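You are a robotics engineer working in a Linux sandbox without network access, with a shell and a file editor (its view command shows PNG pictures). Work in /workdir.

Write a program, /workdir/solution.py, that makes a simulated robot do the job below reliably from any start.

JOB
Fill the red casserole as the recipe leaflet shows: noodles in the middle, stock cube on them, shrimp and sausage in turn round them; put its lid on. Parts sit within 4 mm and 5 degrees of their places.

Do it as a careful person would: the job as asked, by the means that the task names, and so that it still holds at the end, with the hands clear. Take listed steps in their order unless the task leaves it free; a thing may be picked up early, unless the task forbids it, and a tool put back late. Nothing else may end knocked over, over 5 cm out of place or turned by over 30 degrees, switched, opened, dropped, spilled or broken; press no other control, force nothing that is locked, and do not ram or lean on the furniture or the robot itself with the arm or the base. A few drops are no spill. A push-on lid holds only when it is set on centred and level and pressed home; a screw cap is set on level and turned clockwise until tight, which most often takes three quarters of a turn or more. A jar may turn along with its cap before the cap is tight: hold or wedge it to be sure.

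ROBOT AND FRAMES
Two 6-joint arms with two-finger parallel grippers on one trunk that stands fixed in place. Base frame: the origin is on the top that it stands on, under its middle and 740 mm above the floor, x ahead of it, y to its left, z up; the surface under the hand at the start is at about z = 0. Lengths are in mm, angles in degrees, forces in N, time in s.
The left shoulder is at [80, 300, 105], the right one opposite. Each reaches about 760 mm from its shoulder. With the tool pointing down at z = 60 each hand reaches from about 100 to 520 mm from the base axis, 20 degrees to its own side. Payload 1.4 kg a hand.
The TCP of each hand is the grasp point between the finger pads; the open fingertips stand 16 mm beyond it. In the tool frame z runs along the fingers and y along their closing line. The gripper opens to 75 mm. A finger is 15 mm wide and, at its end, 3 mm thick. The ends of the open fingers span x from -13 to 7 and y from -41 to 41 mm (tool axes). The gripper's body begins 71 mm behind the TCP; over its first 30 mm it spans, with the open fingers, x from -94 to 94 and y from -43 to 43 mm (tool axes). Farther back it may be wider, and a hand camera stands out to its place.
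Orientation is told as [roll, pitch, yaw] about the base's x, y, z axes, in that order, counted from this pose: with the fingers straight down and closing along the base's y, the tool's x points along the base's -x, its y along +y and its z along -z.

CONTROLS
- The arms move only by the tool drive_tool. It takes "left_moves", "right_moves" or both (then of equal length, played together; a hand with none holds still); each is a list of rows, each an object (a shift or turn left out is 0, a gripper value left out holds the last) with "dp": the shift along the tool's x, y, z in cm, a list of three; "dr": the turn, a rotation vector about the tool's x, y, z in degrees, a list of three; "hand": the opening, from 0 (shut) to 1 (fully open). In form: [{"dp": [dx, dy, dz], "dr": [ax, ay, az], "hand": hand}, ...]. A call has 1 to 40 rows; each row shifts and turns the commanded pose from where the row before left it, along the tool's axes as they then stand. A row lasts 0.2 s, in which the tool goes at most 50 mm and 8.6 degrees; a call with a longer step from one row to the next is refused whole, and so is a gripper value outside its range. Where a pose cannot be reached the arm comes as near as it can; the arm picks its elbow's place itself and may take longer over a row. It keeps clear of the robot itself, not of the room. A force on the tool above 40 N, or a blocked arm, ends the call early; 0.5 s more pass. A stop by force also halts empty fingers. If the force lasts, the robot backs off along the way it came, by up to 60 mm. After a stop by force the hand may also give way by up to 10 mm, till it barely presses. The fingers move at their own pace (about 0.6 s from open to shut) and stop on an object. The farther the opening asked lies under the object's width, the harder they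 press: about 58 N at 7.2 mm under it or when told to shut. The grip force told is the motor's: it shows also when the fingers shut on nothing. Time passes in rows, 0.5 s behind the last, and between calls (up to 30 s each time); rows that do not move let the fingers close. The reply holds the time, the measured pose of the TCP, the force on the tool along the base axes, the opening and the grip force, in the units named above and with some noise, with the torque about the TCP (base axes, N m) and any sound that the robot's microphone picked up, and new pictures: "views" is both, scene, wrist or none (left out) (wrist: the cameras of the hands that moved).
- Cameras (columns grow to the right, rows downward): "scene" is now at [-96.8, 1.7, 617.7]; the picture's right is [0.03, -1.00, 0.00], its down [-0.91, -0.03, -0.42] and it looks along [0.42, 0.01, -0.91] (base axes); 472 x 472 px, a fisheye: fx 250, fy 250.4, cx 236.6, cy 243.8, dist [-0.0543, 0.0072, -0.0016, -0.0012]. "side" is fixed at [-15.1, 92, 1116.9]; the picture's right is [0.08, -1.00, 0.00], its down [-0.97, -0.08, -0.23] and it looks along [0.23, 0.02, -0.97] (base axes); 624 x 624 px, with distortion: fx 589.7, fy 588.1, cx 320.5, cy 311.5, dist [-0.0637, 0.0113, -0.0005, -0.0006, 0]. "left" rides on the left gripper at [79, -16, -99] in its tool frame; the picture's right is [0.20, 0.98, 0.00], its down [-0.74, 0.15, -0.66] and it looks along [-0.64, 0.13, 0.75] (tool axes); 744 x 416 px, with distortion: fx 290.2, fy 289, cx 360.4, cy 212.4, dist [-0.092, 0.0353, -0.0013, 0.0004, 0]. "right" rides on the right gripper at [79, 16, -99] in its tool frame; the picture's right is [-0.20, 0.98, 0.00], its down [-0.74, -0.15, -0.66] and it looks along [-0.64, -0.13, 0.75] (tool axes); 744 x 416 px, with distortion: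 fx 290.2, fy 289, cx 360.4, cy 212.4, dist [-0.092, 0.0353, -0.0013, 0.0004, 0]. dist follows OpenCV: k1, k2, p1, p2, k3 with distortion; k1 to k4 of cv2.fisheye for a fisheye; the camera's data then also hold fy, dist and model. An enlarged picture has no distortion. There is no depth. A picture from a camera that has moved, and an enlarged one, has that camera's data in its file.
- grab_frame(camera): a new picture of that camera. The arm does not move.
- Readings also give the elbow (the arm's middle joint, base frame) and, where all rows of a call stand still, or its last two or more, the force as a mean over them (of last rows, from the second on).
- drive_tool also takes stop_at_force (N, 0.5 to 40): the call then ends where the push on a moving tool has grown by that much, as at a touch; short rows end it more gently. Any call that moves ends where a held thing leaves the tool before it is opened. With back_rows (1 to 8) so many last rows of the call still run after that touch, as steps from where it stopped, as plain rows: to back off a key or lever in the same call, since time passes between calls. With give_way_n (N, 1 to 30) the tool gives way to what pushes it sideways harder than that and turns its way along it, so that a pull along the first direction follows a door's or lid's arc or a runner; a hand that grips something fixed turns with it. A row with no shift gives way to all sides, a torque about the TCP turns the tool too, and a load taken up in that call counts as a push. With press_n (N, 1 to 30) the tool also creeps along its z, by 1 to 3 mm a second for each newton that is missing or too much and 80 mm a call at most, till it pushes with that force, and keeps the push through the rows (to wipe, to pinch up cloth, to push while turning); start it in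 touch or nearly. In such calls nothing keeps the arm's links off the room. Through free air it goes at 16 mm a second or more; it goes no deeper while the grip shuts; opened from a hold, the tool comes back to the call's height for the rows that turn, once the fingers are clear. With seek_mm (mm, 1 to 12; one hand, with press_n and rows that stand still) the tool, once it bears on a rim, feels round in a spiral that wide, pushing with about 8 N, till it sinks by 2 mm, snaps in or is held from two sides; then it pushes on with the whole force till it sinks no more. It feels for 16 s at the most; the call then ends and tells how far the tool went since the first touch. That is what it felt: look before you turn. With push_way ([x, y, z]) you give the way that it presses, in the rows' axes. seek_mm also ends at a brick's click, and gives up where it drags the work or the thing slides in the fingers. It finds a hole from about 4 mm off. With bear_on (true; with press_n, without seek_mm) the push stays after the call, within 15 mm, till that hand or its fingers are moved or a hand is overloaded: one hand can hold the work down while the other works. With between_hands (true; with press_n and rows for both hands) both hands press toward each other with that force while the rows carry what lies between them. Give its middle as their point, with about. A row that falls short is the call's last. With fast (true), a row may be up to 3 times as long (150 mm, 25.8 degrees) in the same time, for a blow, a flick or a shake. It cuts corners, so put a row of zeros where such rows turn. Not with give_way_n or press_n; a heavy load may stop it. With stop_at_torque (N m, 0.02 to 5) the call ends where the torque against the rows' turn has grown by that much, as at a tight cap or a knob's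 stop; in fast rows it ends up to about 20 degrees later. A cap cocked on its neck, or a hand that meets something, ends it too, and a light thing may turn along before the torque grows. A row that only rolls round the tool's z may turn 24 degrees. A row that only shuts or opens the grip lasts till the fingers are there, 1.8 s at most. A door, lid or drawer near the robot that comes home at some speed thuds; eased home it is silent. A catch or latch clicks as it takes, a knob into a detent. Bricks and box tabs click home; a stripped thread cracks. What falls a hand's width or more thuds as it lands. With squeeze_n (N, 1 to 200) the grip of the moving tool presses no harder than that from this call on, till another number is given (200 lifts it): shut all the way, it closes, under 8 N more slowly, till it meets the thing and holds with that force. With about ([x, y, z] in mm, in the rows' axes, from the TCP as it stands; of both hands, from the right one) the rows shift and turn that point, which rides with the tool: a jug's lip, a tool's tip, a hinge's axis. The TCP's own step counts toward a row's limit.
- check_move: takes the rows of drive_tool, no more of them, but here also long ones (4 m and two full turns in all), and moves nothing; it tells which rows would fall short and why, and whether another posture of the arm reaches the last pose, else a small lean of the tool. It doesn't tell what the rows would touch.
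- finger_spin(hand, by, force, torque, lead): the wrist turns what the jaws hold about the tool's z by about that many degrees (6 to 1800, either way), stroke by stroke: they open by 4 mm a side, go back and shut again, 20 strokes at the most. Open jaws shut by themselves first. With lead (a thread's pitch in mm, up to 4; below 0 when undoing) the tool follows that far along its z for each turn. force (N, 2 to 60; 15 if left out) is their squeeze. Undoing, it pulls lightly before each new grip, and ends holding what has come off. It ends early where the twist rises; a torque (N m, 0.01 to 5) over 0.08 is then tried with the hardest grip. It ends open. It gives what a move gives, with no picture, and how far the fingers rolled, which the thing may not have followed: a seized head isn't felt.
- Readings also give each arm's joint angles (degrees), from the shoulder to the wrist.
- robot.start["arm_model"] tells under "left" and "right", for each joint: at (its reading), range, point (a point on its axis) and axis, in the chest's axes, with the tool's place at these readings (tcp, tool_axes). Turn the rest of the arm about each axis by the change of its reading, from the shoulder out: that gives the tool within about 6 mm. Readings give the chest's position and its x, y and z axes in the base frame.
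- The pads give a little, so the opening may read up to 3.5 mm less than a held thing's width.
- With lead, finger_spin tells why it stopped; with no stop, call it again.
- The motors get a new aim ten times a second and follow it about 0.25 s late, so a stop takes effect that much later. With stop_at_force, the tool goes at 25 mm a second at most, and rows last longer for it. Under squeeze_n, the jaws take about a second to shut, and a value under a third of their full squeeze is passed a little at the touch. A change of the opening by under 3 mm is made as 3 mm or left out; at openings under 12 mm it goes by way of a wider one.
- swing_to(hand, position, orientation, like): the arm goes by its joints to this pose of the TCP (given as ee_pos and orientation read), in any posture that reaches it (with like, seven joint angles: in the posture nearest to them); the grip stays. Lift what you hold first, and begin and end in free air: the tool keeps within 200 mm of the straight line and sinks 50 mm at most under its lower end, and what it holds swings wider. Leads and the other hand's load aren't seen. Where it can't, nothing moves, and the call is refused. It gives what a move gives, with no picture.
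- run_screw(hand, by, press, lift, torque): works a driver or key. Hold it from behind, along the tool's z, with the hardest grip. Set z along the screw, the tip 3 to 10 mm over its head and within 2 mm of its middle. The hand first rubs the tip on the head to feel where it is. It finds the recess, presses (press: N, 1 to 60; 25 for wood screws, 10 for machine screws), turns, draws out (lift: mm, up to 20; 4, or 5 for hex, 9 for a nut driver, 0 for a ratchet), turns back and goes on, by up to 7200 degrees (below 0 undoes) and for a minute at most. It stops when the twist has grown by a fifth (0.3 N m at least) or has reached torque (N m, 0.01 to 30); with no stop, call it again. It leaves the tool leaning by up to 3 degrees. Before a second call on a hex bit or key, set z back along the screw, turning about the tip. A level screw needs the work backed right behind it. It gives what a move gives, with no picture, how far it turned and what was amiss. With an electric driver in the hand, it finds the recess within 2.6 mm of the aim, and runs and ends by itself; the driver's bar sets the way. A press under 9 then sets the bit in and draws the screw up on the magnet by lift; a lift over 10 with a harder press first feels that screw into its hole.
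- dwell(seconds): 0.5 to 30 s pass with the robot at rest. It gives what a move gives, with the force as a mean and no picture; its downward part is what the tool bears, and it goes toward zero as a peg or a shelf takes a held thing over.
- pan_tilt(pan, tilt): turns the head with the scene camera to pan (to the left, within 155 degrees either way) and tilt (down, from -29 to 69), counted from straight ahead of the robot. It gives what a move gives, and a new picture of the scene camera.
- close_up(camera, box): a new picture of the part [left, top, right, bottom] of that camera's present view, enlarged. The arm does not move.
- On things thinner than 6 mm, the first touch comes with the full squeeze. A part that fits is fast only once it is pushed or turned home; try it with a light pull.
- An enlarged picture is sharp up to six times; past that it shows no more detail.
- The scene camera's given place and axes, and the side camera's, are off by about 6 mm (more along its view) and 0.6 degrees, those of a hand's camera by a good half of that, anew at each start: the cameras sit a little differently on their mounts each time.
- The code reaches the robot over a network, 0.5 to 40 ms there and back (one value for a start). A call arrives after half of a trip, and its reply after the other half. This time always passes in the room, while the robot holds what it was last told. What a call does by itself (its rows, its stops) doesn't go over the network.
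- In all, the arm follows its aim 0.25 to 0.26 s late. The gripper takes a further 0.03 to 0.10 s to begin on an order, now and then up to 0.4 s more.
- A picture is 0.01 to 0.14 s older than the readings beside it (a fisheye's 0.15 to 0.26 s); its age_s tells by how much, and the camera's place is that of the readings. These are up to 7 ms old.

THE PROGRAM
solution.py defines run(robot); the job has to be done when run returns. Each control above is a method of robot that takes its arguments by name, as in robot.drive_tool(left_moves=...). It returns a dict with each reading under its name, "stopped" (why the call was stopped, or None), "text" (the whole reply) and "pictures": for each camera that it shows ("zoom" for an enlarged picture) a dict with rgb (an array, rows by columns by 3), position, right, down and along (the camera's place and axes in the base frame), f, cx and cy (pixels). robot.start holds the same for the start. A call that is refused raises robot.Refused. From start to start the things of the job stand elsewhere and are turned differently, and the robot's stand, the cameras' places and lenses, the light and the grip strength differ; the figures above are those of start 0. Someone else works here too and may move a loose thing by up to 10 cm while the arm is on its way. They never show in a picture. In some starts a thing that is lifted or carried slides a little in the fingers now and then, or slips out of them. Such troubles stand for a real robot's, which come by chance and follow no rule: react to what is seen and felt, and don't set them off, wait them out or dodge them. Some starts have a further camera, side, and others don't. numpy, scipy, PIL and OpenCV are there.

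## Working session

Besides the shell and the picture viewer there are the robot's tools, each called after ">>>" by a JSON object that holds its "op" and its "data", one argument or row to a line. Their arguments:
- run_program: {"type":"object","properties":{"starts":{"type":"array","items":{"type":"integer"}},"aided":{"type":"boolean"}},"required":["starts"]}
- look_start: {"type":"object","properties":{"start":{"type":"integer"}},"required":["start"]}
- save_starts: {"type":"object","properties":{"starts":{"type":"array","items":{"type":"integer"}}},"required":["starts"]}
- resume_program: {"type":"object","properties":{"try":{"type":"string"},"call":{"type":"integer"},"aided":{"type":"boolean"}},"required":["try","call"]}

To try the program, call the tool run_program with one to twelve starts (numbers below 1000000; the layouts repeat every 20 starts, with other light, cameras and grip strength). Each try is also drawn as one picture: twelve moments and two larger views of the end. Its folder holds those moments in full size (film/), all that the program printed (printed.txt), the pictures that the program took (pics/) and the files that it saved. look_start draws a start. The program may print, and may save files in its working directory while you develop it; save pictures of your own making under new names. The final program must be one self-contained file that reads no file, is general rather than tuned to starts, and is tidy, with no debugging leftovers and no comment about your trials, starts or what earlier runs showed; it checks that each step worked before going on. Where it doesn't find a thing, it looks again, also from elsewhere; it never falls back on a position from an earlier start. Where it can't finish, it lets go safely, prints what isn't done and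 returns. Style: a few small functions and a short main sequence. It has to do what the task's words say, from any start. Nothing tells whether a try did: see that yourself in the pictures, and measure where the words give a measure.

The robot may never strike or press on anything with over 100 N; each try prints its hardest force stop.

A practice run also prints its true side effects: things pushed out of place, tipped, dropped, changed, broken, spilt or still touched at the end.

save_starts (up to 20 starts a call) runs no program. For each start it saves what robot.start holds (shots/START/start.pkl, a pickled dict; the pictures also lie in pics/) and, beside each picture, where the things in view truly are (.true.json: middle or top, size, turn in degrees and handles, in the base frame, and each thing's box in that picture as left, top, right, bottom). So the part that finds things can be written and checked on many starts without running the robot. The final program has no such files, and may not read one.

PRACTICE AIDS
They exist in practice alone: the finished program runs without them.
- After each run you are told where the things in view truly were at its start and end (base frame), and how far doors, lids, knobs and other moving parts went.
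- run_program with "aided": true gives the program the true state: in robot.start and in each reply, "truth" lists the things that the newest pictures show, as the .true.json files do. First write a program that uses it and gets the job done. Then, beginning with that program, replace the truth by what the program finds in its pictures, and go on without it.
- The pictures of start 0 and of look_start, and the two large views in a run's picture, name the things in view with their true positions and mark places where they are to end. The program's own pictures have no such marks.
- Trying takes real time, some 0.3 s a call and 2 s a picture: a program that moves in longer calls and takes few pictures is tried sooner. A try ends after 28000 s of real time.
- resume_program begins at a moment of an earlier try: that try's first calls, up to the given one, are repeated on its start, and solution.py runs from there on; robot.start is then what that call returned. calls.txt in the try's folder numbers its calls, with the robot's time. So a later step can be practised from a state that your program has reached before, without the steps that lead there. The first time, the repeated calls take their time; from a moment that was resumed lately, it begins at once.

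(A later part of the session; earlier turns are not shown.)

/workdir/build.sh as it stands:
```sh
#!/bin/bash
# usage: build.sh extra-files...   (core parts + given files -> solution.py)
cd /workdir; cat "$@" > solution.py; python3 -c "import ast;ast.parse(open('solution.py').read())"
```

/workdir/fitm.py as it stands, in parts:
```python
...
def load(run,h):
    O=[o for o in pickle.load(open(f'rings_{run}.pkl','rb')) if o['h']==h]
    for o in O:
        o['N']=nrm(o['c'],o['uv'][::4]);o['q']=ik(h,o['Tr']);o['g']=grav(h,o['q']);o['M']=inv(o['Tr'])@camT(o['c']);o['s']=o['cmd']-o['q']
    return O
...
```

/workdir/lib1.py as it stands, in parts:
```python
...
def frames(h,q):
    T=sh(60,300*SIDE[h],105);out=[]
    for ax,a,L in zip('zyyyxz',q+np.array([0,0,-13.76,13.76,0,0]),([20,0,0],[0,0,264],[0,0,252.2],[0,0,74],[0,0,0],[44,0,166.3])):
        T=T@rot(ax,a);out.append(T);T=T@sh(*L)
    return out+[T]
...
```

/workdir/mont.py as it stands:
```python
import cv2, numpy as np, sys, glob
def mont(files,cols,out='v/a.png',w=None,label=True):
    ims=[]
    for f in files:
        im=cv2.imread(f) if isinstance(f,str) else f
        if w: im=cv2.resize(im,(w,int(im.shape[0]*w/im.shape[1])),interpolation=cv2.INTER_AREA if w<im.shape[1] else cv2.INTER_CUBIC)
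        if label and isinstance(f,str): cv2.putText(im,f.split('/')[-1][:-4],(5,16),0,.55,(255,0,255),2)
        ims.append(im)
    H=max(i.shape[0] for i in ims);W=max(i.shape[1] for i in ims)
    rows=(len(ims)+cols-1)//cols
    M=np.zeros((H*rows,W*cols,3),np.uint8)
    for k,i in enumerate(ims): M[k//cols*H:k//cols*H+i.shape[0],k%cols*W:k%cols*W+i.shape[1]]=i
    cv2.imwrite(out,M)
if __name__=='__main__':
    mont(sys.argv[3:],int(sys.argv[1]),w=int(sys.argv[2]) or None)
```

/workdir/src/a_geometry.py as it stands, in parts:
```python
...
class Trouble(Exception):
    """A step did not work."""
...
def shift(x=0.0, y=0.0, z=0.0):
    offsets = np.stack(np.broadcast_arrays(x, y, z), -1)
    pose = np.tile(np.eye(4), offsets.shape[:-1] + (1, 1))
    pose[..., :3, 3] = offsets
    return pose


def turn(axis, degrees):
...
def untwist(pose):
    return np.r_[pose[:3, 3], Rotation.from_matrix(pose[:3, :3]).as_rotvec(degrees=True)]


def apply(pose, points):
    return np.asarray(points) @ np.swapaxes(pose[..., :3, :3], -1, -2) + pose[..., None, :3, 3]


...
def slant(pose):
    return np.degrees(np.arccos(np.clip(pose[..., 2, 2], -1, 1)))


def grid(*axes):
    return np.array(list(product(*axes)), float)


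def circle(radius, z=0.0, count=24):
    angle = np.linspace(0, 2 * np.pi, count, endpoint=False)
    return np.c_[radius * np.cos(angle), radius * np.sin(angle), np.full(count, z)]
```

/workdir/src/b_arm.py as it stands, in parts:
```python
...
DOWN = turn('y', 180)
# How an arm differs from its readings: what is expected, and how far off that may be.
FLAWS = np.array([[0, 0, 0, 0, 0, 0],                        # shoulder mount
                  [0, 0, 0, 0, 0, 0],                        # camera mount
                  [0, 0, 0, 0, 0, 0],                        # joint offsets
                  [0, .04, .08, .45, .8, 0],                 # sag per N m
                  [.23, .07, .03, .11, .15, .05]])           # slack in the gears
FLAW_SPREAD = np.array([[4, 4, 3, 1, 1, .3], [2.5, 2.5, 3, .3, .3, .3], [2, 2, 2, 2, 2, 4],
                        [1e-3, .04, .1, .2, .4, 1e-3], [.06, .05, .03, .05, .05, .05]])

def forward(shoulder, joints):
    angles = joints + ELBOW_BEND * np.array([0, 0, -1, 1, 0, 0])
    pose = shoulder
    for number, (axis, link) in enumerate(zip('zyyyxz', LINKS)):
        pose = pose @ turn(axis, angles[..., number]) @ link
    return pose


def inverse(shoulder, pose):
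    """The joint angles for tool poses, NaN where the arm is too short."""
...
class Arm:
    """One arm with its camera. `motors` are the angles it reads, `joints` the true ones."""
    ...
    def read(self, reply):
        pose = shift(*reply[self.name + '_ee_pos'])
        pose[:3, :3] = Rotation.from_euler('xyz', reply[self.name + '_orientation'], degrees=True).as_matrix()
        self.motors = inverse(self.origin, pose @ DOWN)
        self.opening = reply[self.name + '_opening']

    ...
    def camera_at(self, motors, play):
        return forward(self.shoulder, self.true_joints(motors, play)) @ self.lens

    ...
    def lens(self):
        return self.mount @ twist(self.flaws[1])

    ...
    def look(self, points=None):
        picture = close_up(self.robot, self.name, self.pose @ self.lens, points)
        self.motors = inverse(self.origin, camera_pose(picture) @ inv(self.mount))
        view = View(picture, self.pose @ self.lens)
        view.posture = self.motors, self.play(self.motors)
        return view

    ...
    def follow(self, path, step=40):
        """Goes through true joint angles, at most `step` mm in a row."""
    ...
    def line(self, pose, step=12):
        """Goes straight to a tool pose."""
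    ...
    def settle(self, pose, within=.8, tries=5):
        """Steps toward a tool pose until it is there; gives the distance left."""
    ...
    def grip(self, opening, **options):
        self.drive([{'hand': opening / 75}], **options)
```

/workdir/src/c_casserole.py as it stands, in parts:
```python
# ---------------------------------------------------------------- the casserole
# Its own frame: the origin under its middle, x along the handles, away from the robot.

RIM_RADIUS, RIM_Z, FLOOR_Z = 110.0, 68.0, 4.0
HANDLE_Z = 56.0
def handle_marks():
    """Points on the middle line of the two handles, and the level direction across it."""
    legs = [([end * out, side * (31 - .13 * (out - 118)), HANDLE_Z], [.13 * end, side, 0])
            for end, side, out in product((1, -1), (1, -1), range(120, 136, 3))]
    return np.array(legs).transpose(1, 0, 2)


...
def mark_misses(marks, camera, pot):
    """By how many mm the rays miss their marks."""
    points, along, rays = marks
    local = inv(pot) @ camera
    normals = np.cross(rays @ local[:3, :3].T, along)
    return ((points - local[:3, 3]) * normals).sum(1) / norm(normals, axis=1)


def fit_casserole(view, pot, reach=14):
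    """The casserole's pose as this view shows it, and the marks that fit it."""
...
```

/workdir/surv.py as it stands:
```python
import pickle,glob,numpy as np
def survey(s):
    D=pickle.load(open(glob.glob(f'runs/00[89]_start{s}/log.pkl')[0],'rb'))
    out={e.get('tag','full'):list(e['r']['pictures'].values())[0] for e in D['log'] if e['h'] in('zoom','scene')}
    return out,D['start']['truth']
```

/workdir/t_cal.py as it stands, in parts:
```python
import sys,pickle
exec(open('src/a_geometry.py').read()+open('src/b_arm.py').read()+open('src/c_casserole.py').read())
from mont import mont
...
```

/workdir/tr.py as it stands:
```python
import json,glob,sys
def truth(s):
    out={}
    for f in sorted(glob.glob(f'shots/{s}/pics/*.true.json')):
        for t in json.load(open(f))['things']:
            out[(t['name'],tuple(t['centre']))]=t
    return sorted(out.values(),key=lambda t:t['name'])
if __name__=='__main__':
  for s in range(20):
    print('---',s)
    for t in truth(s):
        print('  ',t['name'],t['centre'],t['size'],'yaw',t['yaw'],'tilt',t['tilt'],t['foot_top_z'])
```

View /workdir/v/a.png

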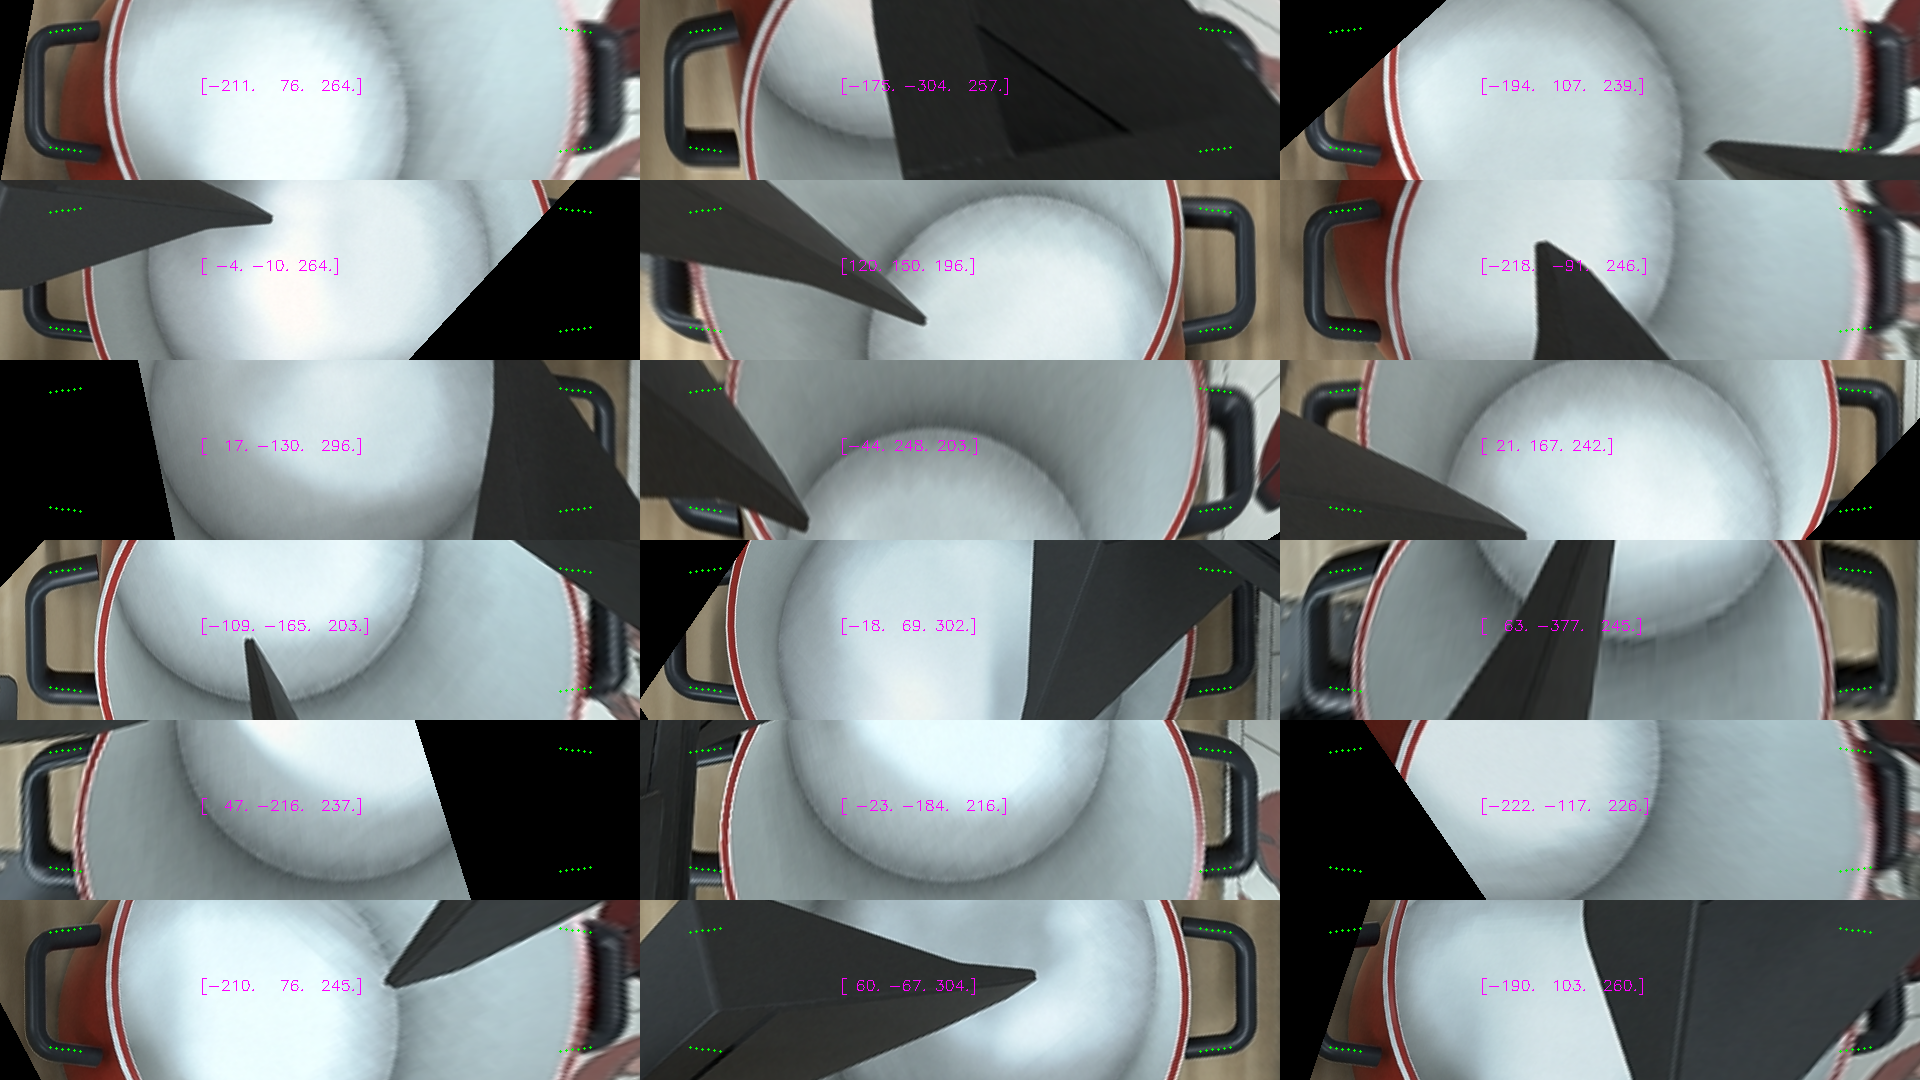

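```bash
cd /workdir
python3 - <<'E'
s=open('src/b_arm.py').read()
s=s.replace("[[4, 4, 3, 1, 1, .3], [2.5, 2.5, 3, .3, .3, .3], [2, 2, 2, 2, 2, 4],","[[12, 12, 6, .5, .5, .1], [2, 2, 2.5, .3, .3, .3], [2, 1.5, 1.5, 2.5, 2, 4],")
s=s.replace("FLAWS = np.array([[0, 0, 0, 0, 0, 0],                        # shoulder mount","FLAWS = np.array([[0, 0, 0, 0, -.8, 0],                      # shoulder mount")
s=s.replace("[0, .04, .08, .45, .8, 0],                 # sag","[0, .04, .1, .3, .85, 0],                  # sag")
s=s.replace("[.23, .07, .03, .11, .15, .05]])           # slack","[.21, .05, .03, .08, .11, .04]])           # slack")
s=s.replace("[1e-3, .04, .1, .2, .4, 1e-3], [.06, .05, .03, .05, .05, .05]])","[1e-3, .03, .06, .15, .2, 1e-3], [.04, .03, .02, .04, .05, .03]])")
open('src/b_arm.py','w').write(s)
s=open('src/c_casserole.py').read()
s=s.replace("x along the handles, away from the robot.","x to the right and y along the handles, as on the leaflet.")
s=s.replace("([end * out, side * (31 - .13 * (out - 118)), HANDLE_Z], [.13 * end, side, 0])","([side * (31 - .13 * (out - 118)), end * out, HANDLE_Z], [side, .13 * end, 0])")
s+='''

def calibrate(arm, scene):
    """Learns how the arm differs from its readings, from pictures of the casserole in many postures."""
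    views = []
    for joints in calibration_postures(arm, scene):
        travel(arm, scene, joints)
        views.append(arm.look())

    def misses(numbers):
        arm.flaws = FLAWS + numbers.reshape(FLAWS.shape) * FLAW_SPREAD
        return np.concatenate([mark_misses(marks, arm.camera_at(*view.posture), scene.pot)
                               for view, marks in sightings] + [numbers])

    numbers = np.zeros(FLAWS.size)
    for reach in (32, 20, 8):
        for view in views:
            view.pose = arm.camera_at(*view.posture)
        sightings = [(view, fit_casserole(view, scene.pot, reach)[1]) for view in views]
        sightings = [(view, marks) for view, marks in sightings if marks.shape[1] >= 40]
        numbers = least_squares(misses, numbers, loss='cauchy').x
    error = np.abs(misses(numbers))
    print('cal', arm.name, len(sightings), np.percentile(error, [50, 90]).round(2), arm.flaws[:3].round(1).tolist())  # DEBUG
    if len(sightings) < 6 or np.percentile(error, 75) > 1.2:
        raise Trouble(f'the {arm.name} arm could not be calibrated')


def calibration_postures(arm, scene, count=10):
    """Widely differing postures from which the hand's camera has a good view of the rim."""
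    x, y = scene.pot[:2, 3]
    low, high = [150, y - 330, TRAVEL_Z, -10, -20, -105], [x + 80, y + 150, TRAVEL_Z + 50, 45, 20, 105]
    x, y, z, tilt, lean, roll = np.random.default_rng(0).uniform(low, high, (5000, 6)).T
    swing = np.degrees(np.arctan2(y - arm.origin[1, 3], x - arm.origin[0, 3]))
    poses = shift(x, y, z) @ turn('z', swing) @ turn('y', 180 - tilt) @ turn('x', lean) @ turn('z', roll)
    joints = inverse(arm.shoulder, poses)
    cameras = inv(poses @ arm.lens) @ scene.pot
    rim = apply(cameras, circle(RIM_RADIUS, RIM_Z))
    across, down = rim[..., 0] / np.abs(rim[..., 2]), rim[..., 1] / np.abs(rim[..., 2])
    seen = (rim[..., 2] > 0) & (np.abs(across) < 1.2) & (np.abs(down) < .68) & (np.abs(across) > down + .4)
    above = apply(inv(cameras), np.zeros((1, 3)))[:, 0] - [0, 0, RIM_Z]
    good = (arm.spare(joints) > 4) & (seen.mean(1) > .55) & (norm(above[:, :2], axis=1) < 1.6 * above[:, 2])
    joints = joints[good][clearance(arm, scene, poses[good], 75) > 18]
    if len(joints) < count:
        raise Trouble(f'the {arm.name} arm has no view of the casserole')
    chosen = [0]
    while len(chosen) < count:
        chosen.append(norm((joints[:, None] - joints[chosen]) * [2, 1.5, 1, 1, 1, .5], axis=2).min(1).argmax())
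    return sorted(joints[chosen], key=lambda posture: posture[5])
'''
open('src/c_casserole.py','w').write(s)
E
cat > src/d_things.py <<'E'


# ---------------------------------------------------------------- the things

@dataclass(eq=False)
class Kind:
    name: str
    half: tuple          # half its size
    rounding: float      # the corner radius of its outline from above
    pieces: list         # point sets whose convex hulls make up its shape
    turns: int           # how often it looks the same in a full turn
    grip_yaws: tuple     # ways in which the fingers may close on it
    tip_gap: float       # how far the fingertips stay above its foot


@dataclass(eq=False)
class Solid:
    """A box with rounded upright edges; a thing of the job also has a kind."""
    pose: np.ndarray
    half: tuple
    rounding: float = 0
    kind: Kind = None

    def distance(self, points):
        local = np.abs(apply(inv(self.pose), points)) - self.half
        corner = local[..., :2] + self.rounding
        side = norm(np.maximum(corner, 0), axis=-1) + np.minimum(corner.max(-1), 0) - self.rounding
        return np.hypot(np.maximum(side, 0), np.maximum(local[..., 2], 0)) + np.minimum(
            np.maximum(side, local[..., 2]), 0)


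def thing(kind, pose):
    return Solid(pose, kind.half, kind.rounding, kind)


def lathe(*rings):
    return np.vstack([circle(radius, z, 36) for radius, z in rings])


def block(half, bevel):
    return np.vstack([grid((1, -1), (1, -1), (1, -1)) * (np.array(half) - bevel * (1 - axis)) for axis in np.eye(3)])


NOODLES = Kind('noodle block', (23, 45, 12), 0, [block((23, 45, 12), 2)], 2, (90,), 6)
SHRIMP = Kind('shrimp', (20.5, 16.5, 7.5), 13, [lathe((1, -7.5), (1, 7.5)) * [20.5, 16.5, 1]], 1,
              (70, 80, 90, 100, 110, -70, -80, -90, -100, -110), 2)
SAUSAGE = Kind('sausage', (16.5, 16.5, 14), 16.5, [lathe((14, -14), (16.5, 0), (14, 14))], 24, (0,), 6)
CUBE = Kind('stock cube', (10.5, 10.5, 9.5), 0, [block((10.5, 10.5, 9.5), .6)], 4, (0,), 4)
KNOB = Kind('lid', (17, 17, 6), 17, [lathe((17, -6), (17, 6))], 24, (0,), -3)

QUARTERS = turn('z', [0, 90, 180, 270])
RECIPE = ([(NOODLES, shift(x, 0, FLOOR_Z + 12)) for x in (23.8, -23.8)]
          + [(SHRIMP, quarter @ shift(-27.3, 76.6, FLOOR_Z + 7.5)) for quarter in QUARTERS]
          + [(SAUSAGE, quarter @ shift(29.3, 71, FLOOR_Z + 14)) for quarter in QUARTERS]
          + [(CUBE, shift(0, 0, FLOOR_Z + 24 + 9.5))])


def alike(kind):
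    """The turns that leave a thing looking the same."""
    return turn('z', np.arange(kind.turns) * 360 / kind.turns)
E
cat > src/f_plan.py <<'E'


# ---------------------------------------------------------------- planning

TRAVEL_Z = 125.0
HOVER = 28.0
STAND = [Solid(shift(), (45, 45, 700), 45)] + [Solid(shift(60, y, 0), (62, 62, 190), 62) for y in (300, -300)]


def hand_points(opening):
    """Points on the gripper in the tool's axes, and the room that each is given for what is not known exactly."""
    points = [(x, y, z) for x, y, z in grid((-94, -60, -26, 7), (-43, 0, 43), (-66, -100))]
    points += [(x, y, z) for x, y, z in grid((74, 98), (-30, 0, 30), (-95, -120))] + [(40, 0, -95)]
    points += list(np.vstack([circle(32, z, 8) for z in (-135, -180)]) - [44, 0, 0])
    for side, rise in product((1, -1), (0, 6, 13, 20, 28, 36, 44, 52, 60, 68, 75)):
        outer = opening / 2 + np.interp(rise, (0, 28, 75), (3, 5.5, 23))
        back = np.interp(rise, (0, 53, 71), (-6, -52, -94))
        points += [(x, side * outer, 16 - rise) for x in np.linspace(back, 7, 3)]
    points = np.array(points)
    return points, np.interp(-points[:, 2], (0, 55, 66), (0, 1, 6))


def casserole_distance(pot, points):
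    local = apply(inv(pot), points)
    z = np.minimum(local[..., 2], RIM_Z)
    radius = norm(local[..., :2], axis=-1)
    beside = np.maximum(np.interp(z, (FLOOR_Z, RIM_Z), (101, 106.5)) - radius, radius - 113)
    return np.where(local[..., 2] > RIM_Z, np.hypot(np.maximum(beside, 0), local[..., 2] - z), beside)


def clearance(arm, scene, poses, opening, without=None):
    """The least room round the hand at each pose. The fingertips may come close to what things stand on."""
    hand, margin = hand_points(opening)
    points = apply(poses, hand)
    room = np.minimum(casserole_distance(scene.pot, points), 2 * points[..., 2] + 6)
    room = (room - margin).min(-1)
    for solid in STAND + scene.fixtures() + scene.things:
        near = solid.distance(poses[..., :3, 3]) < 230
        if solid is not without and near.any():
            room[near] = np.minimum(room[near], (solid.distance(points[near]) - margin).min(-1))
    wrist = apply(poses, [[-44, 0, -166]])[..., 0, :2] - arm.origin[:2, 3]
    return np.minimum(room, norm(wrist, axis=-1) - 110)


def raised(poses, height):
    """The poses drawn back upward within the plane of the fingers."""
    closing = poses[..., :3, 1]
    way = [0, 0, 1] - closing * closing[..., 2:]
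    return shift(*np.moveaxis(way / way[..., 2:] * np.asarray(height)[..., None], -1, 0)) @ poses


def within_reach(arm, poses):
    """Tips the tool outward about its grasp point wherever the arm cannot hold it as asked."""
    poses = poses.copy()
    for _ in range(25):
        short = arm.spare(inverse(arm.shoulder, poses)) < 0
        if not short.any():
            break
        x, y, z = poses[short][:, :3, 3].T
        pivot = shift(x, y, z) @ turn('z', np.degrees(np.arctan2(y - arm.origin[1, 3], x - arm.origin[0, 3])))
        poses[short] = pivot @ turn('y', -2) @ inv(pivot) @ poses[short]
    return poses


def column(arm, pose, top=TRAVEL_Z):
    """The joint angles on the way from a pose straight up."""
    heights = np.linspace(0, max(top - pose[2, 3], 0), 9)
    return inverse(arm.shoulder, within_reach(arm, raised(np.array([pose] * 9), heights)))


def travel(arm, scene, goal, step=40):
    """Goes over everything to the given joint angles, drawn in at either end where the way is not free."""
    def drawn_in(joints):
        return np.r_[joints[0], -10, 85, np.clip(joints[1:4].sum() - 75, 40, 84), joints[4:]]

    def route(corners):
        path = np.vstack([np.linspace(a, b, 8)[1:] for a, b in zip(corners, corners[1:])])
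        poses = forward(arm.shoulder, path)
        poses[:, 2, 3] = np.maximum(poses[:, 2, 3], min(TRAVEL_Z, poses[-1, 2, 3], arm.pose[2, 3]))
        poses = within_reach(arm, poses)
        path = inverse(arm.shoulder, poses)
        room = clearance(arm, scene, poses[:-1], arm.opening).min() if arm.spare(path).min() > -3 else -99
        return min(room, 15), path

    start = arm.joints
    ways = ([], [drawn_in(start)], [drawn_in(goal)], [drawn_in(start), drawn_in(goal)])
    room, path = max((route([start, *way, goal]) for way in ways), key=lambda option: option[0])
    if room < 0:
        raise Trouble(f'the {arm.name} arm has no free way')
    arm.follow(path, step)


def rise(arm, scene, top=TRAVEL_Z):
    if arm.pose[2, 3] < top - 8:
        arm.follow(column(arm, arm.pose, top)[1:], 14)


def park(arm, scene):
    goal = np.array([30 * arm.side, -25, 80, 80, 0, 0])
    if np.abs(arm.joints - goal).max() > 9:
        rise(arm, scene)
        travel(arm, scene, goal)


@dataclass(eq=False)
class Grasp:
    pose: np.ndarray     # of the tool in the thing's axes
    width: float
    cost: float


def grasps(kind):
    """Ways to hold a thing: the fingers close across it and are tipped about the closing line."""
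    options = []
    leans = (0, -8, 8) if kind in (SAUSAGE, SHRIMP) else (0,)
    for yaw, tilt, lean in product(kind.grip_yaws, (0, -12, 12, -20, 20, -28, 28, -34), leans):
        points = apply(turn('z', -yaw), np.vstack(kind.pieces))
        low, high = points[:, 1].min(), points[:, 1].max()
        middle = (points[points[:, 1] < low + .7].mean(0) + points[points[:, 1] > high - .7].mean(0)) / 2
        hand = turn('x', lean) @ turn('y', 180 + tilt) @ shift(x=4 * np.sin(np.radians(tilt)))
        foot = apply(hand, grid((-6, 7), (low - 4, high + 4), (16,)))[:, 2].min()
        back = (kind.tip_gap - kind.half[2] - foot) / hand[2, 2]
        pose = turn('z', yaw) @ shift(middle[0], (low + high) / 2) @ hand @ shift(z=back)
        options.append(Grasp(pose, high - low, (tilt / 20) ** 2 + abs(lean) * .7))
    return options


def grasp_costs(arm, scene, frames, options, gap, without):
    """How awkward each grasp is at each of the thing's frames, with the fingers `gap` off its sides."""
    poses = frames[:, None] @ np.array([grasp.pose for grasp in options])
    spare = np.minimum(*(arm.spare(inverse(arm.shoulder, raised(poses, height))) for height in (0, HOVER / 2)))
    costs = np.full(spare.shape, np.inf)
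    for width in {round(grasp.width) for grasp in options}:
        live = (spare > 1) & (poses[..., 2, 2] < -.6) & [round(grasp.width) == width for grasp in options]
        if live.any():
            ladder = within_reach(arm, np.array([raised(poses[live], height) for height in (0, 30, 60, 95)]))
            room = clearance(arm, scene, ladder, width + 2 * gap, without).min(0)
            room[arm.spare(inverse(arm.shoulder, ladder)).min(0) < 0] = -99
            costs[live] = np.where(room > -1, 40 * np.exp(-room / 2.5) + 6 * np.exp(-spare[live] / 4), np.inf)
    return costs + (slant(poses @ DOWN) / 40) ** 2
E
cat > t_plan.py <<'E'
import sys,pickle,time
for f in('a_geometry','b_arm','c_casserole','d_things','f_plan'): exec(open(f'src/{f}.py').read())
from tr import truth
from surv import survey
np.set_printoptions(precision=1,suppress=True,linewidth=170)
KN={'boiled shrimp':SHRIMP,'smoked sausage chunk':SAUSAGE,'half noodle block':NOODLES,'stock cube':CUBE}
def mkarm(name):
    a=Arm.__new__(Arm);a.name=name;a.side=1 if a.name=='left' else -1;a.origin=shift(60,300*a.side,105);a.flaws=FLAWS.copy();a.opening=75
    a.mount=pickle.load(open('runs/013_start1/log.pkl','rb'))['log'][0 if name=='left' else -1]['mount'];return a
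class Scene:
    def __init__(s,T):
        t=[t for t in T if t['name']=='red casserole'][0];s.pot=shift(*t['centre'][:2])@turn('z',t['yaw']);s.things=[]
        x,y=t['centre'][:2];foot=x+170
        def leaf(y0,y1): return Solid(shift(foot,(y0+y1)/2,0)@turn('y',27.5)@shift(x=60,z=153),(60,abs(y1-y0)/2,153))
        s.fix=[leaf(y-195,y+400),leaf(y-386,y-900),Solid(shift(foot+190+50,y),(50,1000,600))]
    def fixtures(s): return s.fix+[Solid(s.pot@shift(z=31),(37,152,31))][:0]
if __name__=='__main__':
  arms=[mkarm(n) for n in('left','right')]
  for s in range(20):
    T=truth(s);sc=Scene(T);t0=time.time();out=[]
    for kind,g in RECIPE:
        G=grasps(kind);res=[]
        for a in arms:
            c=grasp_costs(a,sc,sc.pot@g@alike(kind),G,3.5,None).min(0)+[x.cost for x in G];res.append(c.min())
        out.append('%3.0f/%-3.0f'%tuple(np.minimum(res,99)))
        sc.things.append(thing(kind,sc.pot@g))
    print(s,sc.pot[:2,3],' '.join(out),round(time.time()-t0,1))
E
python3 t_plan.py
```

```text
0 [271. 150.]   0/1    99/99   12/12   10/12   10/13   12/10    8/8     9/8    11/11    8/11    8/9   1.7
1 [262. 102.]   0/0    99/99   12/12   10/12   10/11   12/10    8/8    11/8    11/9     8/11    8/9   1.8
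2 [371. 150.]   0/17   99/99   12/31   10/27   10/33   12/15    8/16    8/99   11/12    8/11    8/11  1.3
3 [249.  39.]   0/0    99/99   12/12   10/12   10/10   12/10    8/8    11/8    11/8     8/11    8/8   1.9
4 [371.  50.]   0/0    99/99   12/12   10/12   10/11   12/10    8/8    11/8    11/11    8/11    8/9   1.3
5 [313. 150.]   0/1    99/99   12/12   10/12   10/14   12/10    8/8     8/8    11/11    8/11    8/9   1.4
6 [367. -54.]   1/0    99/99   12/12   10/12   10/10   12/10    8/8    11/8    11/11    8/11    9/8   1.4
7 [375. 137.]   0/2    99/99   12/13   10/27   10/32   12/11    8/15    8/12   11/11    8/11    8/11  1.3
8 [271. 150.]   0/1    99/99   12/12   10/12   10/13   12/10    8/8     9/8    11/11    8/11    8/9   1.6
9 [352. 247.]   0/99   99/99   12/99   10/99   10/99   12/99    8/99    8/99   11/99    8/99    8/99  1.1
10 [297.   0.]   0/0    99/99   12/12   10/12   10/10   12/10    8/8    11/8    11/11    8/11    8/8   1.6
11 [377. 105.]   0/1    99/99   12/12   10/12   10/16   12/10    8/8     8/8    11/11    8/11    8/9   1.3
12 [354. 193.]   0/37   99/99   12/99   10/99   10/99   12/99    8/99    8/99   11/60    8/25    8/12  1.2
13 [330. 189.]   0/18   99/99   12/99   10/99   10/99   12/99    8/18    8/99   11/60    8/11    8/11  1.2
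14 [298.  47.]   0/0    99/99   12/12   10/12   10/10   12/10    8/8    11/8    11/9     8/11    8/9   1.8
15 [321. 100.]   0/1    99/99   12/12   10/12   10/12   12/10    8/8    11/8    11/11    8/11    8/9   1.5
16 [330. 146.]   0/1    99/99   12/12   10/13   10/17   12/10    8/8     8/8    11/11    8/11    8/9   1.3
17 [354. 153.]   0/2    99/99   12/13   10/27   10/32   12/11    8/15    8/13   11/11    8/11    8/11  1.2
18 [365.  44.]   0/0    99/99   12/12   10/12   10/10   12/10    8/8    11/8    11/11    8/11    8/9   1.3
19 [271. 150.]   0/1    99/99   12/12   10/12   10/13   12/10    8/8     9/8    11/11    8/11    8/9   1.5
```

```bash
cd /workdir; sed -i 's/2 \* points\[..., 2\] + 6)/points[..., 2] + 4)/' src/f_plan.py
cat >> src/f_plan.py <<'E'


def overhead(arm, scene, point, distances=(230, 260, 300)):
    """The posture that shows a point between the open fingers, as nearly from above as may be, and its cost."""
    oblique, spin, distance = grid(range(0, 50, 5), range(-90, 91, 30), distances).T
    swing = np.degrees(np.arctan2(point[1] - arm.origin[1, 3], point[0] - arm.origin[0, 3]))
    sight = shift(*point) @ turn('z', swing) @ turn('y', 180 - oblique) @ turn('z', spin)
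    poses = sight @ shift(z=-distance) @ turn('y', 25) @ turn('x', 7 * arm.side) @ shift(*-arm.lens[:3, 3])
    joints = inverse(arm.shoulder, poses)
    good = (arm.spare(joints) > 2) & (poses[:, 2, 3] > TRAVEL_Z - 15)
    good[good] = clearance(arm, scene, poses[good], 75) > 12
    costs = np.where(good, oblique + distance / 20 + np.abs(spin) / 15, np.inf)
    return costs.min(), joints[costs.argmin()]
E
cat > x_aided.py <<'E'

import pickle
KN={'boiled shrimp':SHRIMP,'smoked sausage chunk':SAUSAGE,'half noodle block':NOODLES,'stock cube':CUBE}
class Scene:
    def __init__(s,T):
        t=[t for t in T if t['name']=='red casserole'][0];s.pot=shift(*t['centre'][:2])@turn('z',t['yaw'])
        s.things=[thing(KN[t['name']],shift(*t['centre'])@turn('z',t['yaw'])) for t in T if t['name'] in KN]
        x,y=t['centre'][:2];foot=x+170
        def leaf(y0,y1): return Solid(shift(foot,(y0+y1)/2,0)@turn('y',27.5)@shift(x=60,z=153),(60,abs(y1-y0)/2,153))
        s.fix=[leaf(y-195,y+400),leaf(y-386,y-900),Solid(shift(foot+190+50,y),(50,1000,600))]
    def fixtures(s): return s.fix
LOG=[]
class Spy:
    def __init__(s,robot): s.r=robot;s.start=robot.start;s.truth=None
    def __getattr__(s,n):
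        def f(**k):
            r=getattr(s.r,n)(**k)
            if n=='close_up': s.truth=r.get('truth')
            return r
        return f
def shot(arm,tag,points=None,kind=None):
    v=arm.look(points)
    LOG.append(dict(arm=arm.name,tag=tag,kind=kind and kind.name,v=v.__dict__|dict(rgb=v.rgb.astype(np.uint8)),tool=arm.pose,truth=arm.robot.truth,opening=arm.opening,at=None if points is None else points.mean(0)))
    return v
def round_(p,r): return p+grid((-r,r),(-r,r),(-r/3,r/3))
def tru(arm,kind,p):
    T=[t for t in arm.robot.truth if KN.get(t['name']) is kind]
    if not T: return None
    t=min(T,key=lambda t:norm(t['centre']-p));P=shift(*t['centre'])@turn('z',t['yaw']);return P,t['tilt']
def run(robot):
    np.set_printoptions(precision=1,suppress=True,linewidth=170)
    robot=Spy(robot);arms=[Arm(robot,n) for n in('left','right')];sc=Scene(robot.start['truth']);pot0=sc.pot
    for a in arms: a.follow([np.array([0,-25,80,80,0,0.]),np.array([30*a.side,-25,80,80,0,0.])])
    try:
      for a in arms: calibrate(a,sc);park(a,sc)
      free=list(sc.things)
      for n,(kind,g) in enumerate(RECIPE):
        if n==1: g=shift(x=-9)@g
        G=grasps(kind);best=(np.inf,)
        for part in [p for p in free if p.kind is kind]:
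          for a in arms:
            c1=grasp_costs(a,sc,part.pose@alike(kind),G,6,part);c2=grasp_costs(a,sc,sc.pot@g@alike(kind),G,3.5,part)
            c=c1.min(0)+c2.min(0)+[x.cost for x in G];k=c.argmin()
            if c[k]<best[0]: best=(c[k],part,a,G[k],alike(kind)[c1[:,k].argmin()],alike(kind)[c2[:,k].argmin()])
        if best[0]>60: print(kind.name,'no direct way',best[0]);continue
        c,part,a,gr,S1,S2=best;free.remove(part);park(arms[a is arms[0]],sc);p=part.pose[:3,3];R=kind.half[1]+22
        print(kind.name,a.name,round(c),'tilt',slant(gr.pose@DOWN).round(),'w',round(gr.width,1))
        travel(a,sc,overhead(a,sc,p)[1]);shot(a,'top',round_(p,R),kind)
        tool=part.pose@S1@gr.pose;col=column(a,raised(tool,HOVER))
        travel(a,sc,col[-1]);a.grip(min(75,gr.width+12));a.follow(col[::-1],14);m0=a.settle(raised(tool,HOVER),1.5)
        shot(a,'hover',round_(p,R),kind)
        a.line(raised(tool,4));e1=untwist(inv(raised(tool,4))@a.pose);m=a.settle(tool)
        a.grip(0,squeeze_n=5);o=a.opening
        shot(a,'shut',round_(p,R),kind);print('   descent miss',e1,'left',round(m,1),'opening',o,'moved by grip',untwist(inv(part.pose)@tru(a,kind,p)[0]))
        H=inv(a.pose)@part.pose@S1;sc.things.remove(part)
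        rise(a,sc);goal=sc.pot@g@S2;col=column(a,goal@inv(H));travel(a,sc,col[-1],30)
        shot(a,'held',round_((a.pose@H)[:3,3],R),kind);t=tru(a,kind,a.pose[:3,3]);print('   held',(t[0]-a.pose@H)[:3,3],t[1],a.opening)
        pot=fit_casserole(shot(a,'ring'),sc.pot,8)[0];print('   pot',untwist(inv(sc.pot)@pot))
        tool=shift(z=.7)@pot@g@S2@inv(H)
        a.follow(column(a,raised(tool,HOVER))[::-1],14);a.settle(raised(tool,HOVER),1.5);a.line(raised(tool,4));m=a.settle(tool)
        pot2=fit_casserole(shot(a,'ringlow'),sc.pot,8)[0];print('   pot low',((pot2-pot)@g)[:3,3],'left',round(m,1))
        shot(a,'low',round_((pot@g)[:3,3],R),kind);t=tru(a,kind,(pot@g)[:3,3]);print('   low',t and untwist(inv(pot0@g@S2@inv(S1))@t[0]))
        a.grip(gr.width+7);a.line(raised(a.pose,12));print('   rise miss',untwist(inv(raised(tool,12))@a.pose));rise(a,sc)
        sc.things.append(thing(kind,pot@g));a.grip(75)
        travel(a,sc,overhead(a,sc,sc.pot[:3,3],(330,))[1]);shot(a,'pot',apply(pot,circle(115,68)));shot(a,'check',round_((pot@g)[:3,3],R),kind)
        t=tru(a,kind,(pot@g)[:3,3]);print('   END',untwist(inv(pot0@g@S2@inv(S1))@t[0]),t[1])
      for a in arms: park(a,sc)
    finally: pickle.dump(dict(log=LOG,pot=pot0),open('log.pkl','wb'))
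E
./build.sh src/a_geometry.py src/b_arm.py src/c_casserole.py src/d_things.py src/f_plan.py x_aided.py
```

```text
(no output)
```

>>> {"op": "run_program", "data": {
  "starts": [1],
  "aided": true
}}

```text
start 1: the program crashed; ended at 207 s after 134 calls; force stops 0; side effects: prep board is still touched; picture: runs/014_start1/film.png
truly, at the start (base frame, mm): red casserole middle [262.0, 102.0, 34.0], turned -92.0 degrees; boiled shrimp middle [123.0, -67.0, 16.0], turned -131.0 degrees; smoked sausage chunk middle [114.0, -202.0, 23.0], turned -20.0 degrees; boiled shrimp middle [150.0, -149.0, 16.0], turned 8.0 degrees; smoked sausage chunk middle [210.0, -220.0, 23.0], turned -42.0 degrees; boiled shrimp middle [214.0, -86.0, 16.0], turned 88.0 degrees; smoked sausage chunk middle [442.0, -235.0, 14.0], turned 156.0 degrees; boiled shrimp middle [210.0, -147.0, 16.0], turned -95.0 degrees; smoked sausage chunk middle [308.0, -213.0, 23.0], turned -177.0 degrees; half noodle block middle [293.0, -116.0, 21.0], turned -5.0 degrees; half noodle block middle [375.0, -118.0, 21.0], turned 1.0 degrees; stock cube middle [482.0, -177.0, 10.0], turned 177.0 degrees; casserole lid middle [307.0, 358.0, 29.0], turned -92.0 degrees; three-armed spreader middle [369.0, -335.0, 14.0], turned -90.0 degrees; green pepper square middle [277.0, -304.0, 11.0], turned -90.0 degrees; steel skewer middle [383.0, -457.0, 70.0], turned -90.0 degrees
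truly, at the end (base frame, mm): red casserole middle [262.0, 102.0, 34.0], turned -92.0 degrees; boiled shrimp middle [123.0, -67.0, 16.0], turned -131.0 degrees; smoked sausage chunk middle [114.0, -202.0, 23.0], turned -20.0 degrees; boiled shrimp middle [150.0, -149.0, 16.0], turned 8.0 degrees; smoked sausage chunk middle [210.0, -220.0, 23.0], turned -42.0 degrees; boiled shrimp middle [214.0, -86.0, 16.0], turned 88.0 degrees; smoked sausage chunk middle [442.0, -235.0, 14.0], turned 156.0 degrees; boiled shrimp middle [210.0, -147.0, 16.0], turned -95.0 degrees; smoked sausage chunk middle [308.0, -213.0, 23.0], turned -177.0 degrees; half noodle block middle [261.0, 76.0, 17.0], turned -92.0 degrees; half noodle block middle [267.0, 133.0, 17.0], turned -92.0 degrees; stock cube middle [482.0, -177.0, 10.0], turned 177.0 degrees; casserole lid middle [307.0, 358.0, 29.0], turned -92.0 degrees; white prep board middle [264.0, -150.0, 5.0], turned -92.0 degrees; sausage round middle [215.0, -304.0, 17.0], turned -81.0 degrees; sausage round middle [153.0, -304.0, 17.0], turned -99.0 degrees
0.]
   held [-0.1 -2.   0.9] 1 43.7
   pot [ 0.   0.6 -0.   0.1  0.   0. ]
   pot low [-0.3  1.7  0.6] left 0.5
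   low [2.2 0.9 2.  0.  0.  0. ]
   rise miss [-0.1  1.3  0.1 -0.4  0.2  0.3]
   END [ 2.2 -0.1  1.   0.   0.   0. ] 0
noodle block right 15 tilt 12.0 w 46.0
   descent miss [ 2.2  2.4 -1.3 -0.5  0.2  0.2] left 1.8 opening 44.2 moved by grip [ 3.  -0.1  0.   0.   0.  -0. ]
   held [-1.4 -3.1  1. ] 7 44.2
   pot [ 0.2  0.6 -0.4  0.2 -0.  -0. ]
   pot low [-0.9  0.   0.2] left 2.8
   low [2.7 3.  3.  0.  0.  0. ]
   rise miss [-1.4  0.3  5.1 -0.4 -0.1 -0.1]
   END [1.6 3.9 1.  0.  0.  0. ] 0
shrimp right 14 tilt 34.0 w 40.1
clock: 206.9
left_ee_pos: [237.7, 406.9, 342.1]
left_orientation: [-2.7, -46.9, 37.1]
left_force: [-0.1, 0.2, -1.0]
left_torque: [0.01, -0.04, -0.05]
left_opening: 74.9
left_finger_force: 0.0
left_joint angles: [-30.2, -26.2, 0.0, 78.9, 80.4, 92.3, 4.7]
left_elbow: [-23.0, 250.9, 341.9]
right_ee_pos | ue: [-0.05, 0.19, -0.03]
right_opening: 51.0
right_finger_force: 0.0
right_joint angles: [53.6, -25.7, 0.0, 150.4, 30.2, 110.7, 31.0]
right_elbow: [3.9, -375.9, 342.9]
right hand out of reach, approached as far as the arm can: row 1 (row 1: the arm would meet the robot's body; short by 10.0 mm and 2.0 degrees)
right joints allow a turn about the tool's z of: [90.0, 0.0]
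chest position: [-0.0, -0.1, 105.0]
chest axes: [[1.0, 0.0, 0.0], [0.0, 1.0, 0.0], [0.0, 0.0, 1.0]]
head pan, tilt: [3.7, 64.3] [ 53.9 -27.2 151.7  32.1  19.6  31.8] [ 53.6 -25.7 150.4  30.2  20.7  31. ]
Traceback (most recent call last):
  File "solution.py", line 669, in run
    a.line(raised(tool,4));e1=untwist(inv(raised(tool,4))@a.pose);m=a.settle(tool)
                                                                    ~~~~~~~~^^^^^^
  File "solution.py", line 280, in settle
    self.line(pose)
    ~~~~~~~~~^^^^^^
  File "solution.py", line 275, in line
    self.follow(path, step)
    ~~~~~~~~~~~^^^^^^^^^^^^
  File "solution.py", line 262, in follow
    self.drive(rows + [{}] * (2 if step > 15 else 0))
    ~~~~~~~~~~^^^^^^^^^^^^^^^^^^^^^^^^^^^^^^^^^^^^^^^
  File "solution.py", line 246, in drive
    raise Trouble(f"the {self.name} arm was stopped: {reply['stopped'] or 'it fell short'}")
<run_path>.Trouble: the right arm was stopped: it fell short
```

```bash
cd /workdir; head -c 1500 runs/014_start1/printed.txt; python3 - <<'E'
import pickle,cv2
from mont import mont
D=pickle.load(open('/workdir/runs/014_start1/log.pkl','rb'))
ims=[]
for e in D['log']:
    im=e['v']['rgb'][...,::-1].copy();cv2.putText(im,e['tag'],(5,25),0,1,(255,0,255),2);ims.append(im)
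mont(ims[9:21],4,w=480)
E
```

```text
cal left 10 [0.1 0.4] [[-2.0, -0.7, -0.5, -0.1, -1.3, 0.0], [-0.5, -1.7, 0.7, -0.3, -0.0, 0.0], [0.4, 1.1, -1.1, 0.1, 1.3, 3.8]]
cal right 10 [0.1 0.5] [[-13.7, -4.3, -0.9, -0.4, -0.6, -0.0], [-1.0, 1.6, -0.4, 0.2, 0.1, 0.4], [-0.1, -0.1, -1.0, -2.6, -0.7, 2.4]]
noodle block right 1 tilt 12.0 w 46.0
   descent miss [ 0.1  0.4  1.  -0.2  0.2  0.1] left 2.0 opening 43.7 moved by grip [0. 0. 0. 0. 0. 0.]
   held [-0.1 -2.   0.9] 1 43.7
   pot [ 0.   0.6 -0.   0.1  0.   0. ]
   pot low [-0.3  1.7  0.6] left 0.5
   low [2.2 0.9 2.  0.  0.  0. ]
   rise miss [-0.1  1.3  0.1 -0.4  0.2  0.3]
   END [ 2.2 -0.1  1.   0.   0.   0. ] 0
noodle block right 15 tilt 12.0 w 46.0
   descent miss [ 2.2  2.4 -1.3 -0.5  0.2  0.2] left 1.8 opening 44.2 moved by grip [ 3.  -0.1  0.   0.   0.  -0. ]
   held [-1.4 -3.1  1. ] 7 44.2
   pot [ 0.2  0.6 -0.4  0.2 -0.  -0. ]
   pot low [-0.9  0.   0.2] left 2.8
   low [2.7 3.  3.  0.  0.  0. ]
   rise miss [-1.4  0.3  5.1 -0.4 -0.1 -0.1]
   END [1.6 3.9 1.  0.  0.  0. ] 0
shrimp right 14 tilt 34.0 w 40.1
clock: 206.9
left_ee_pos: [237.7, 406.9, 342.1]
left_orientation: [-2.7, -46.9, 37.1]
left_force: [-0.1, 0.2, -1.0]
left_torque: [0.01, -0.04, -0.05]
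left_opening: 74.9
left_finger_force: 0.0
left_joint angles: [-30.2, -26.2, 0.0, 78.9, 80.4, 92.3, 4.7]
left_elbow: [-23.0, 250.9, 341.9]
right_ee_pos | ue: [-0.05, 0.19, -0.03]
right_opening: 51.0
right_finger_force: 0.0
right_joint angles: [53.6, -25.7, 0.0, 150.4, 30.2, 110.7, 31.0]
right_elbow: [3.9, -37
```

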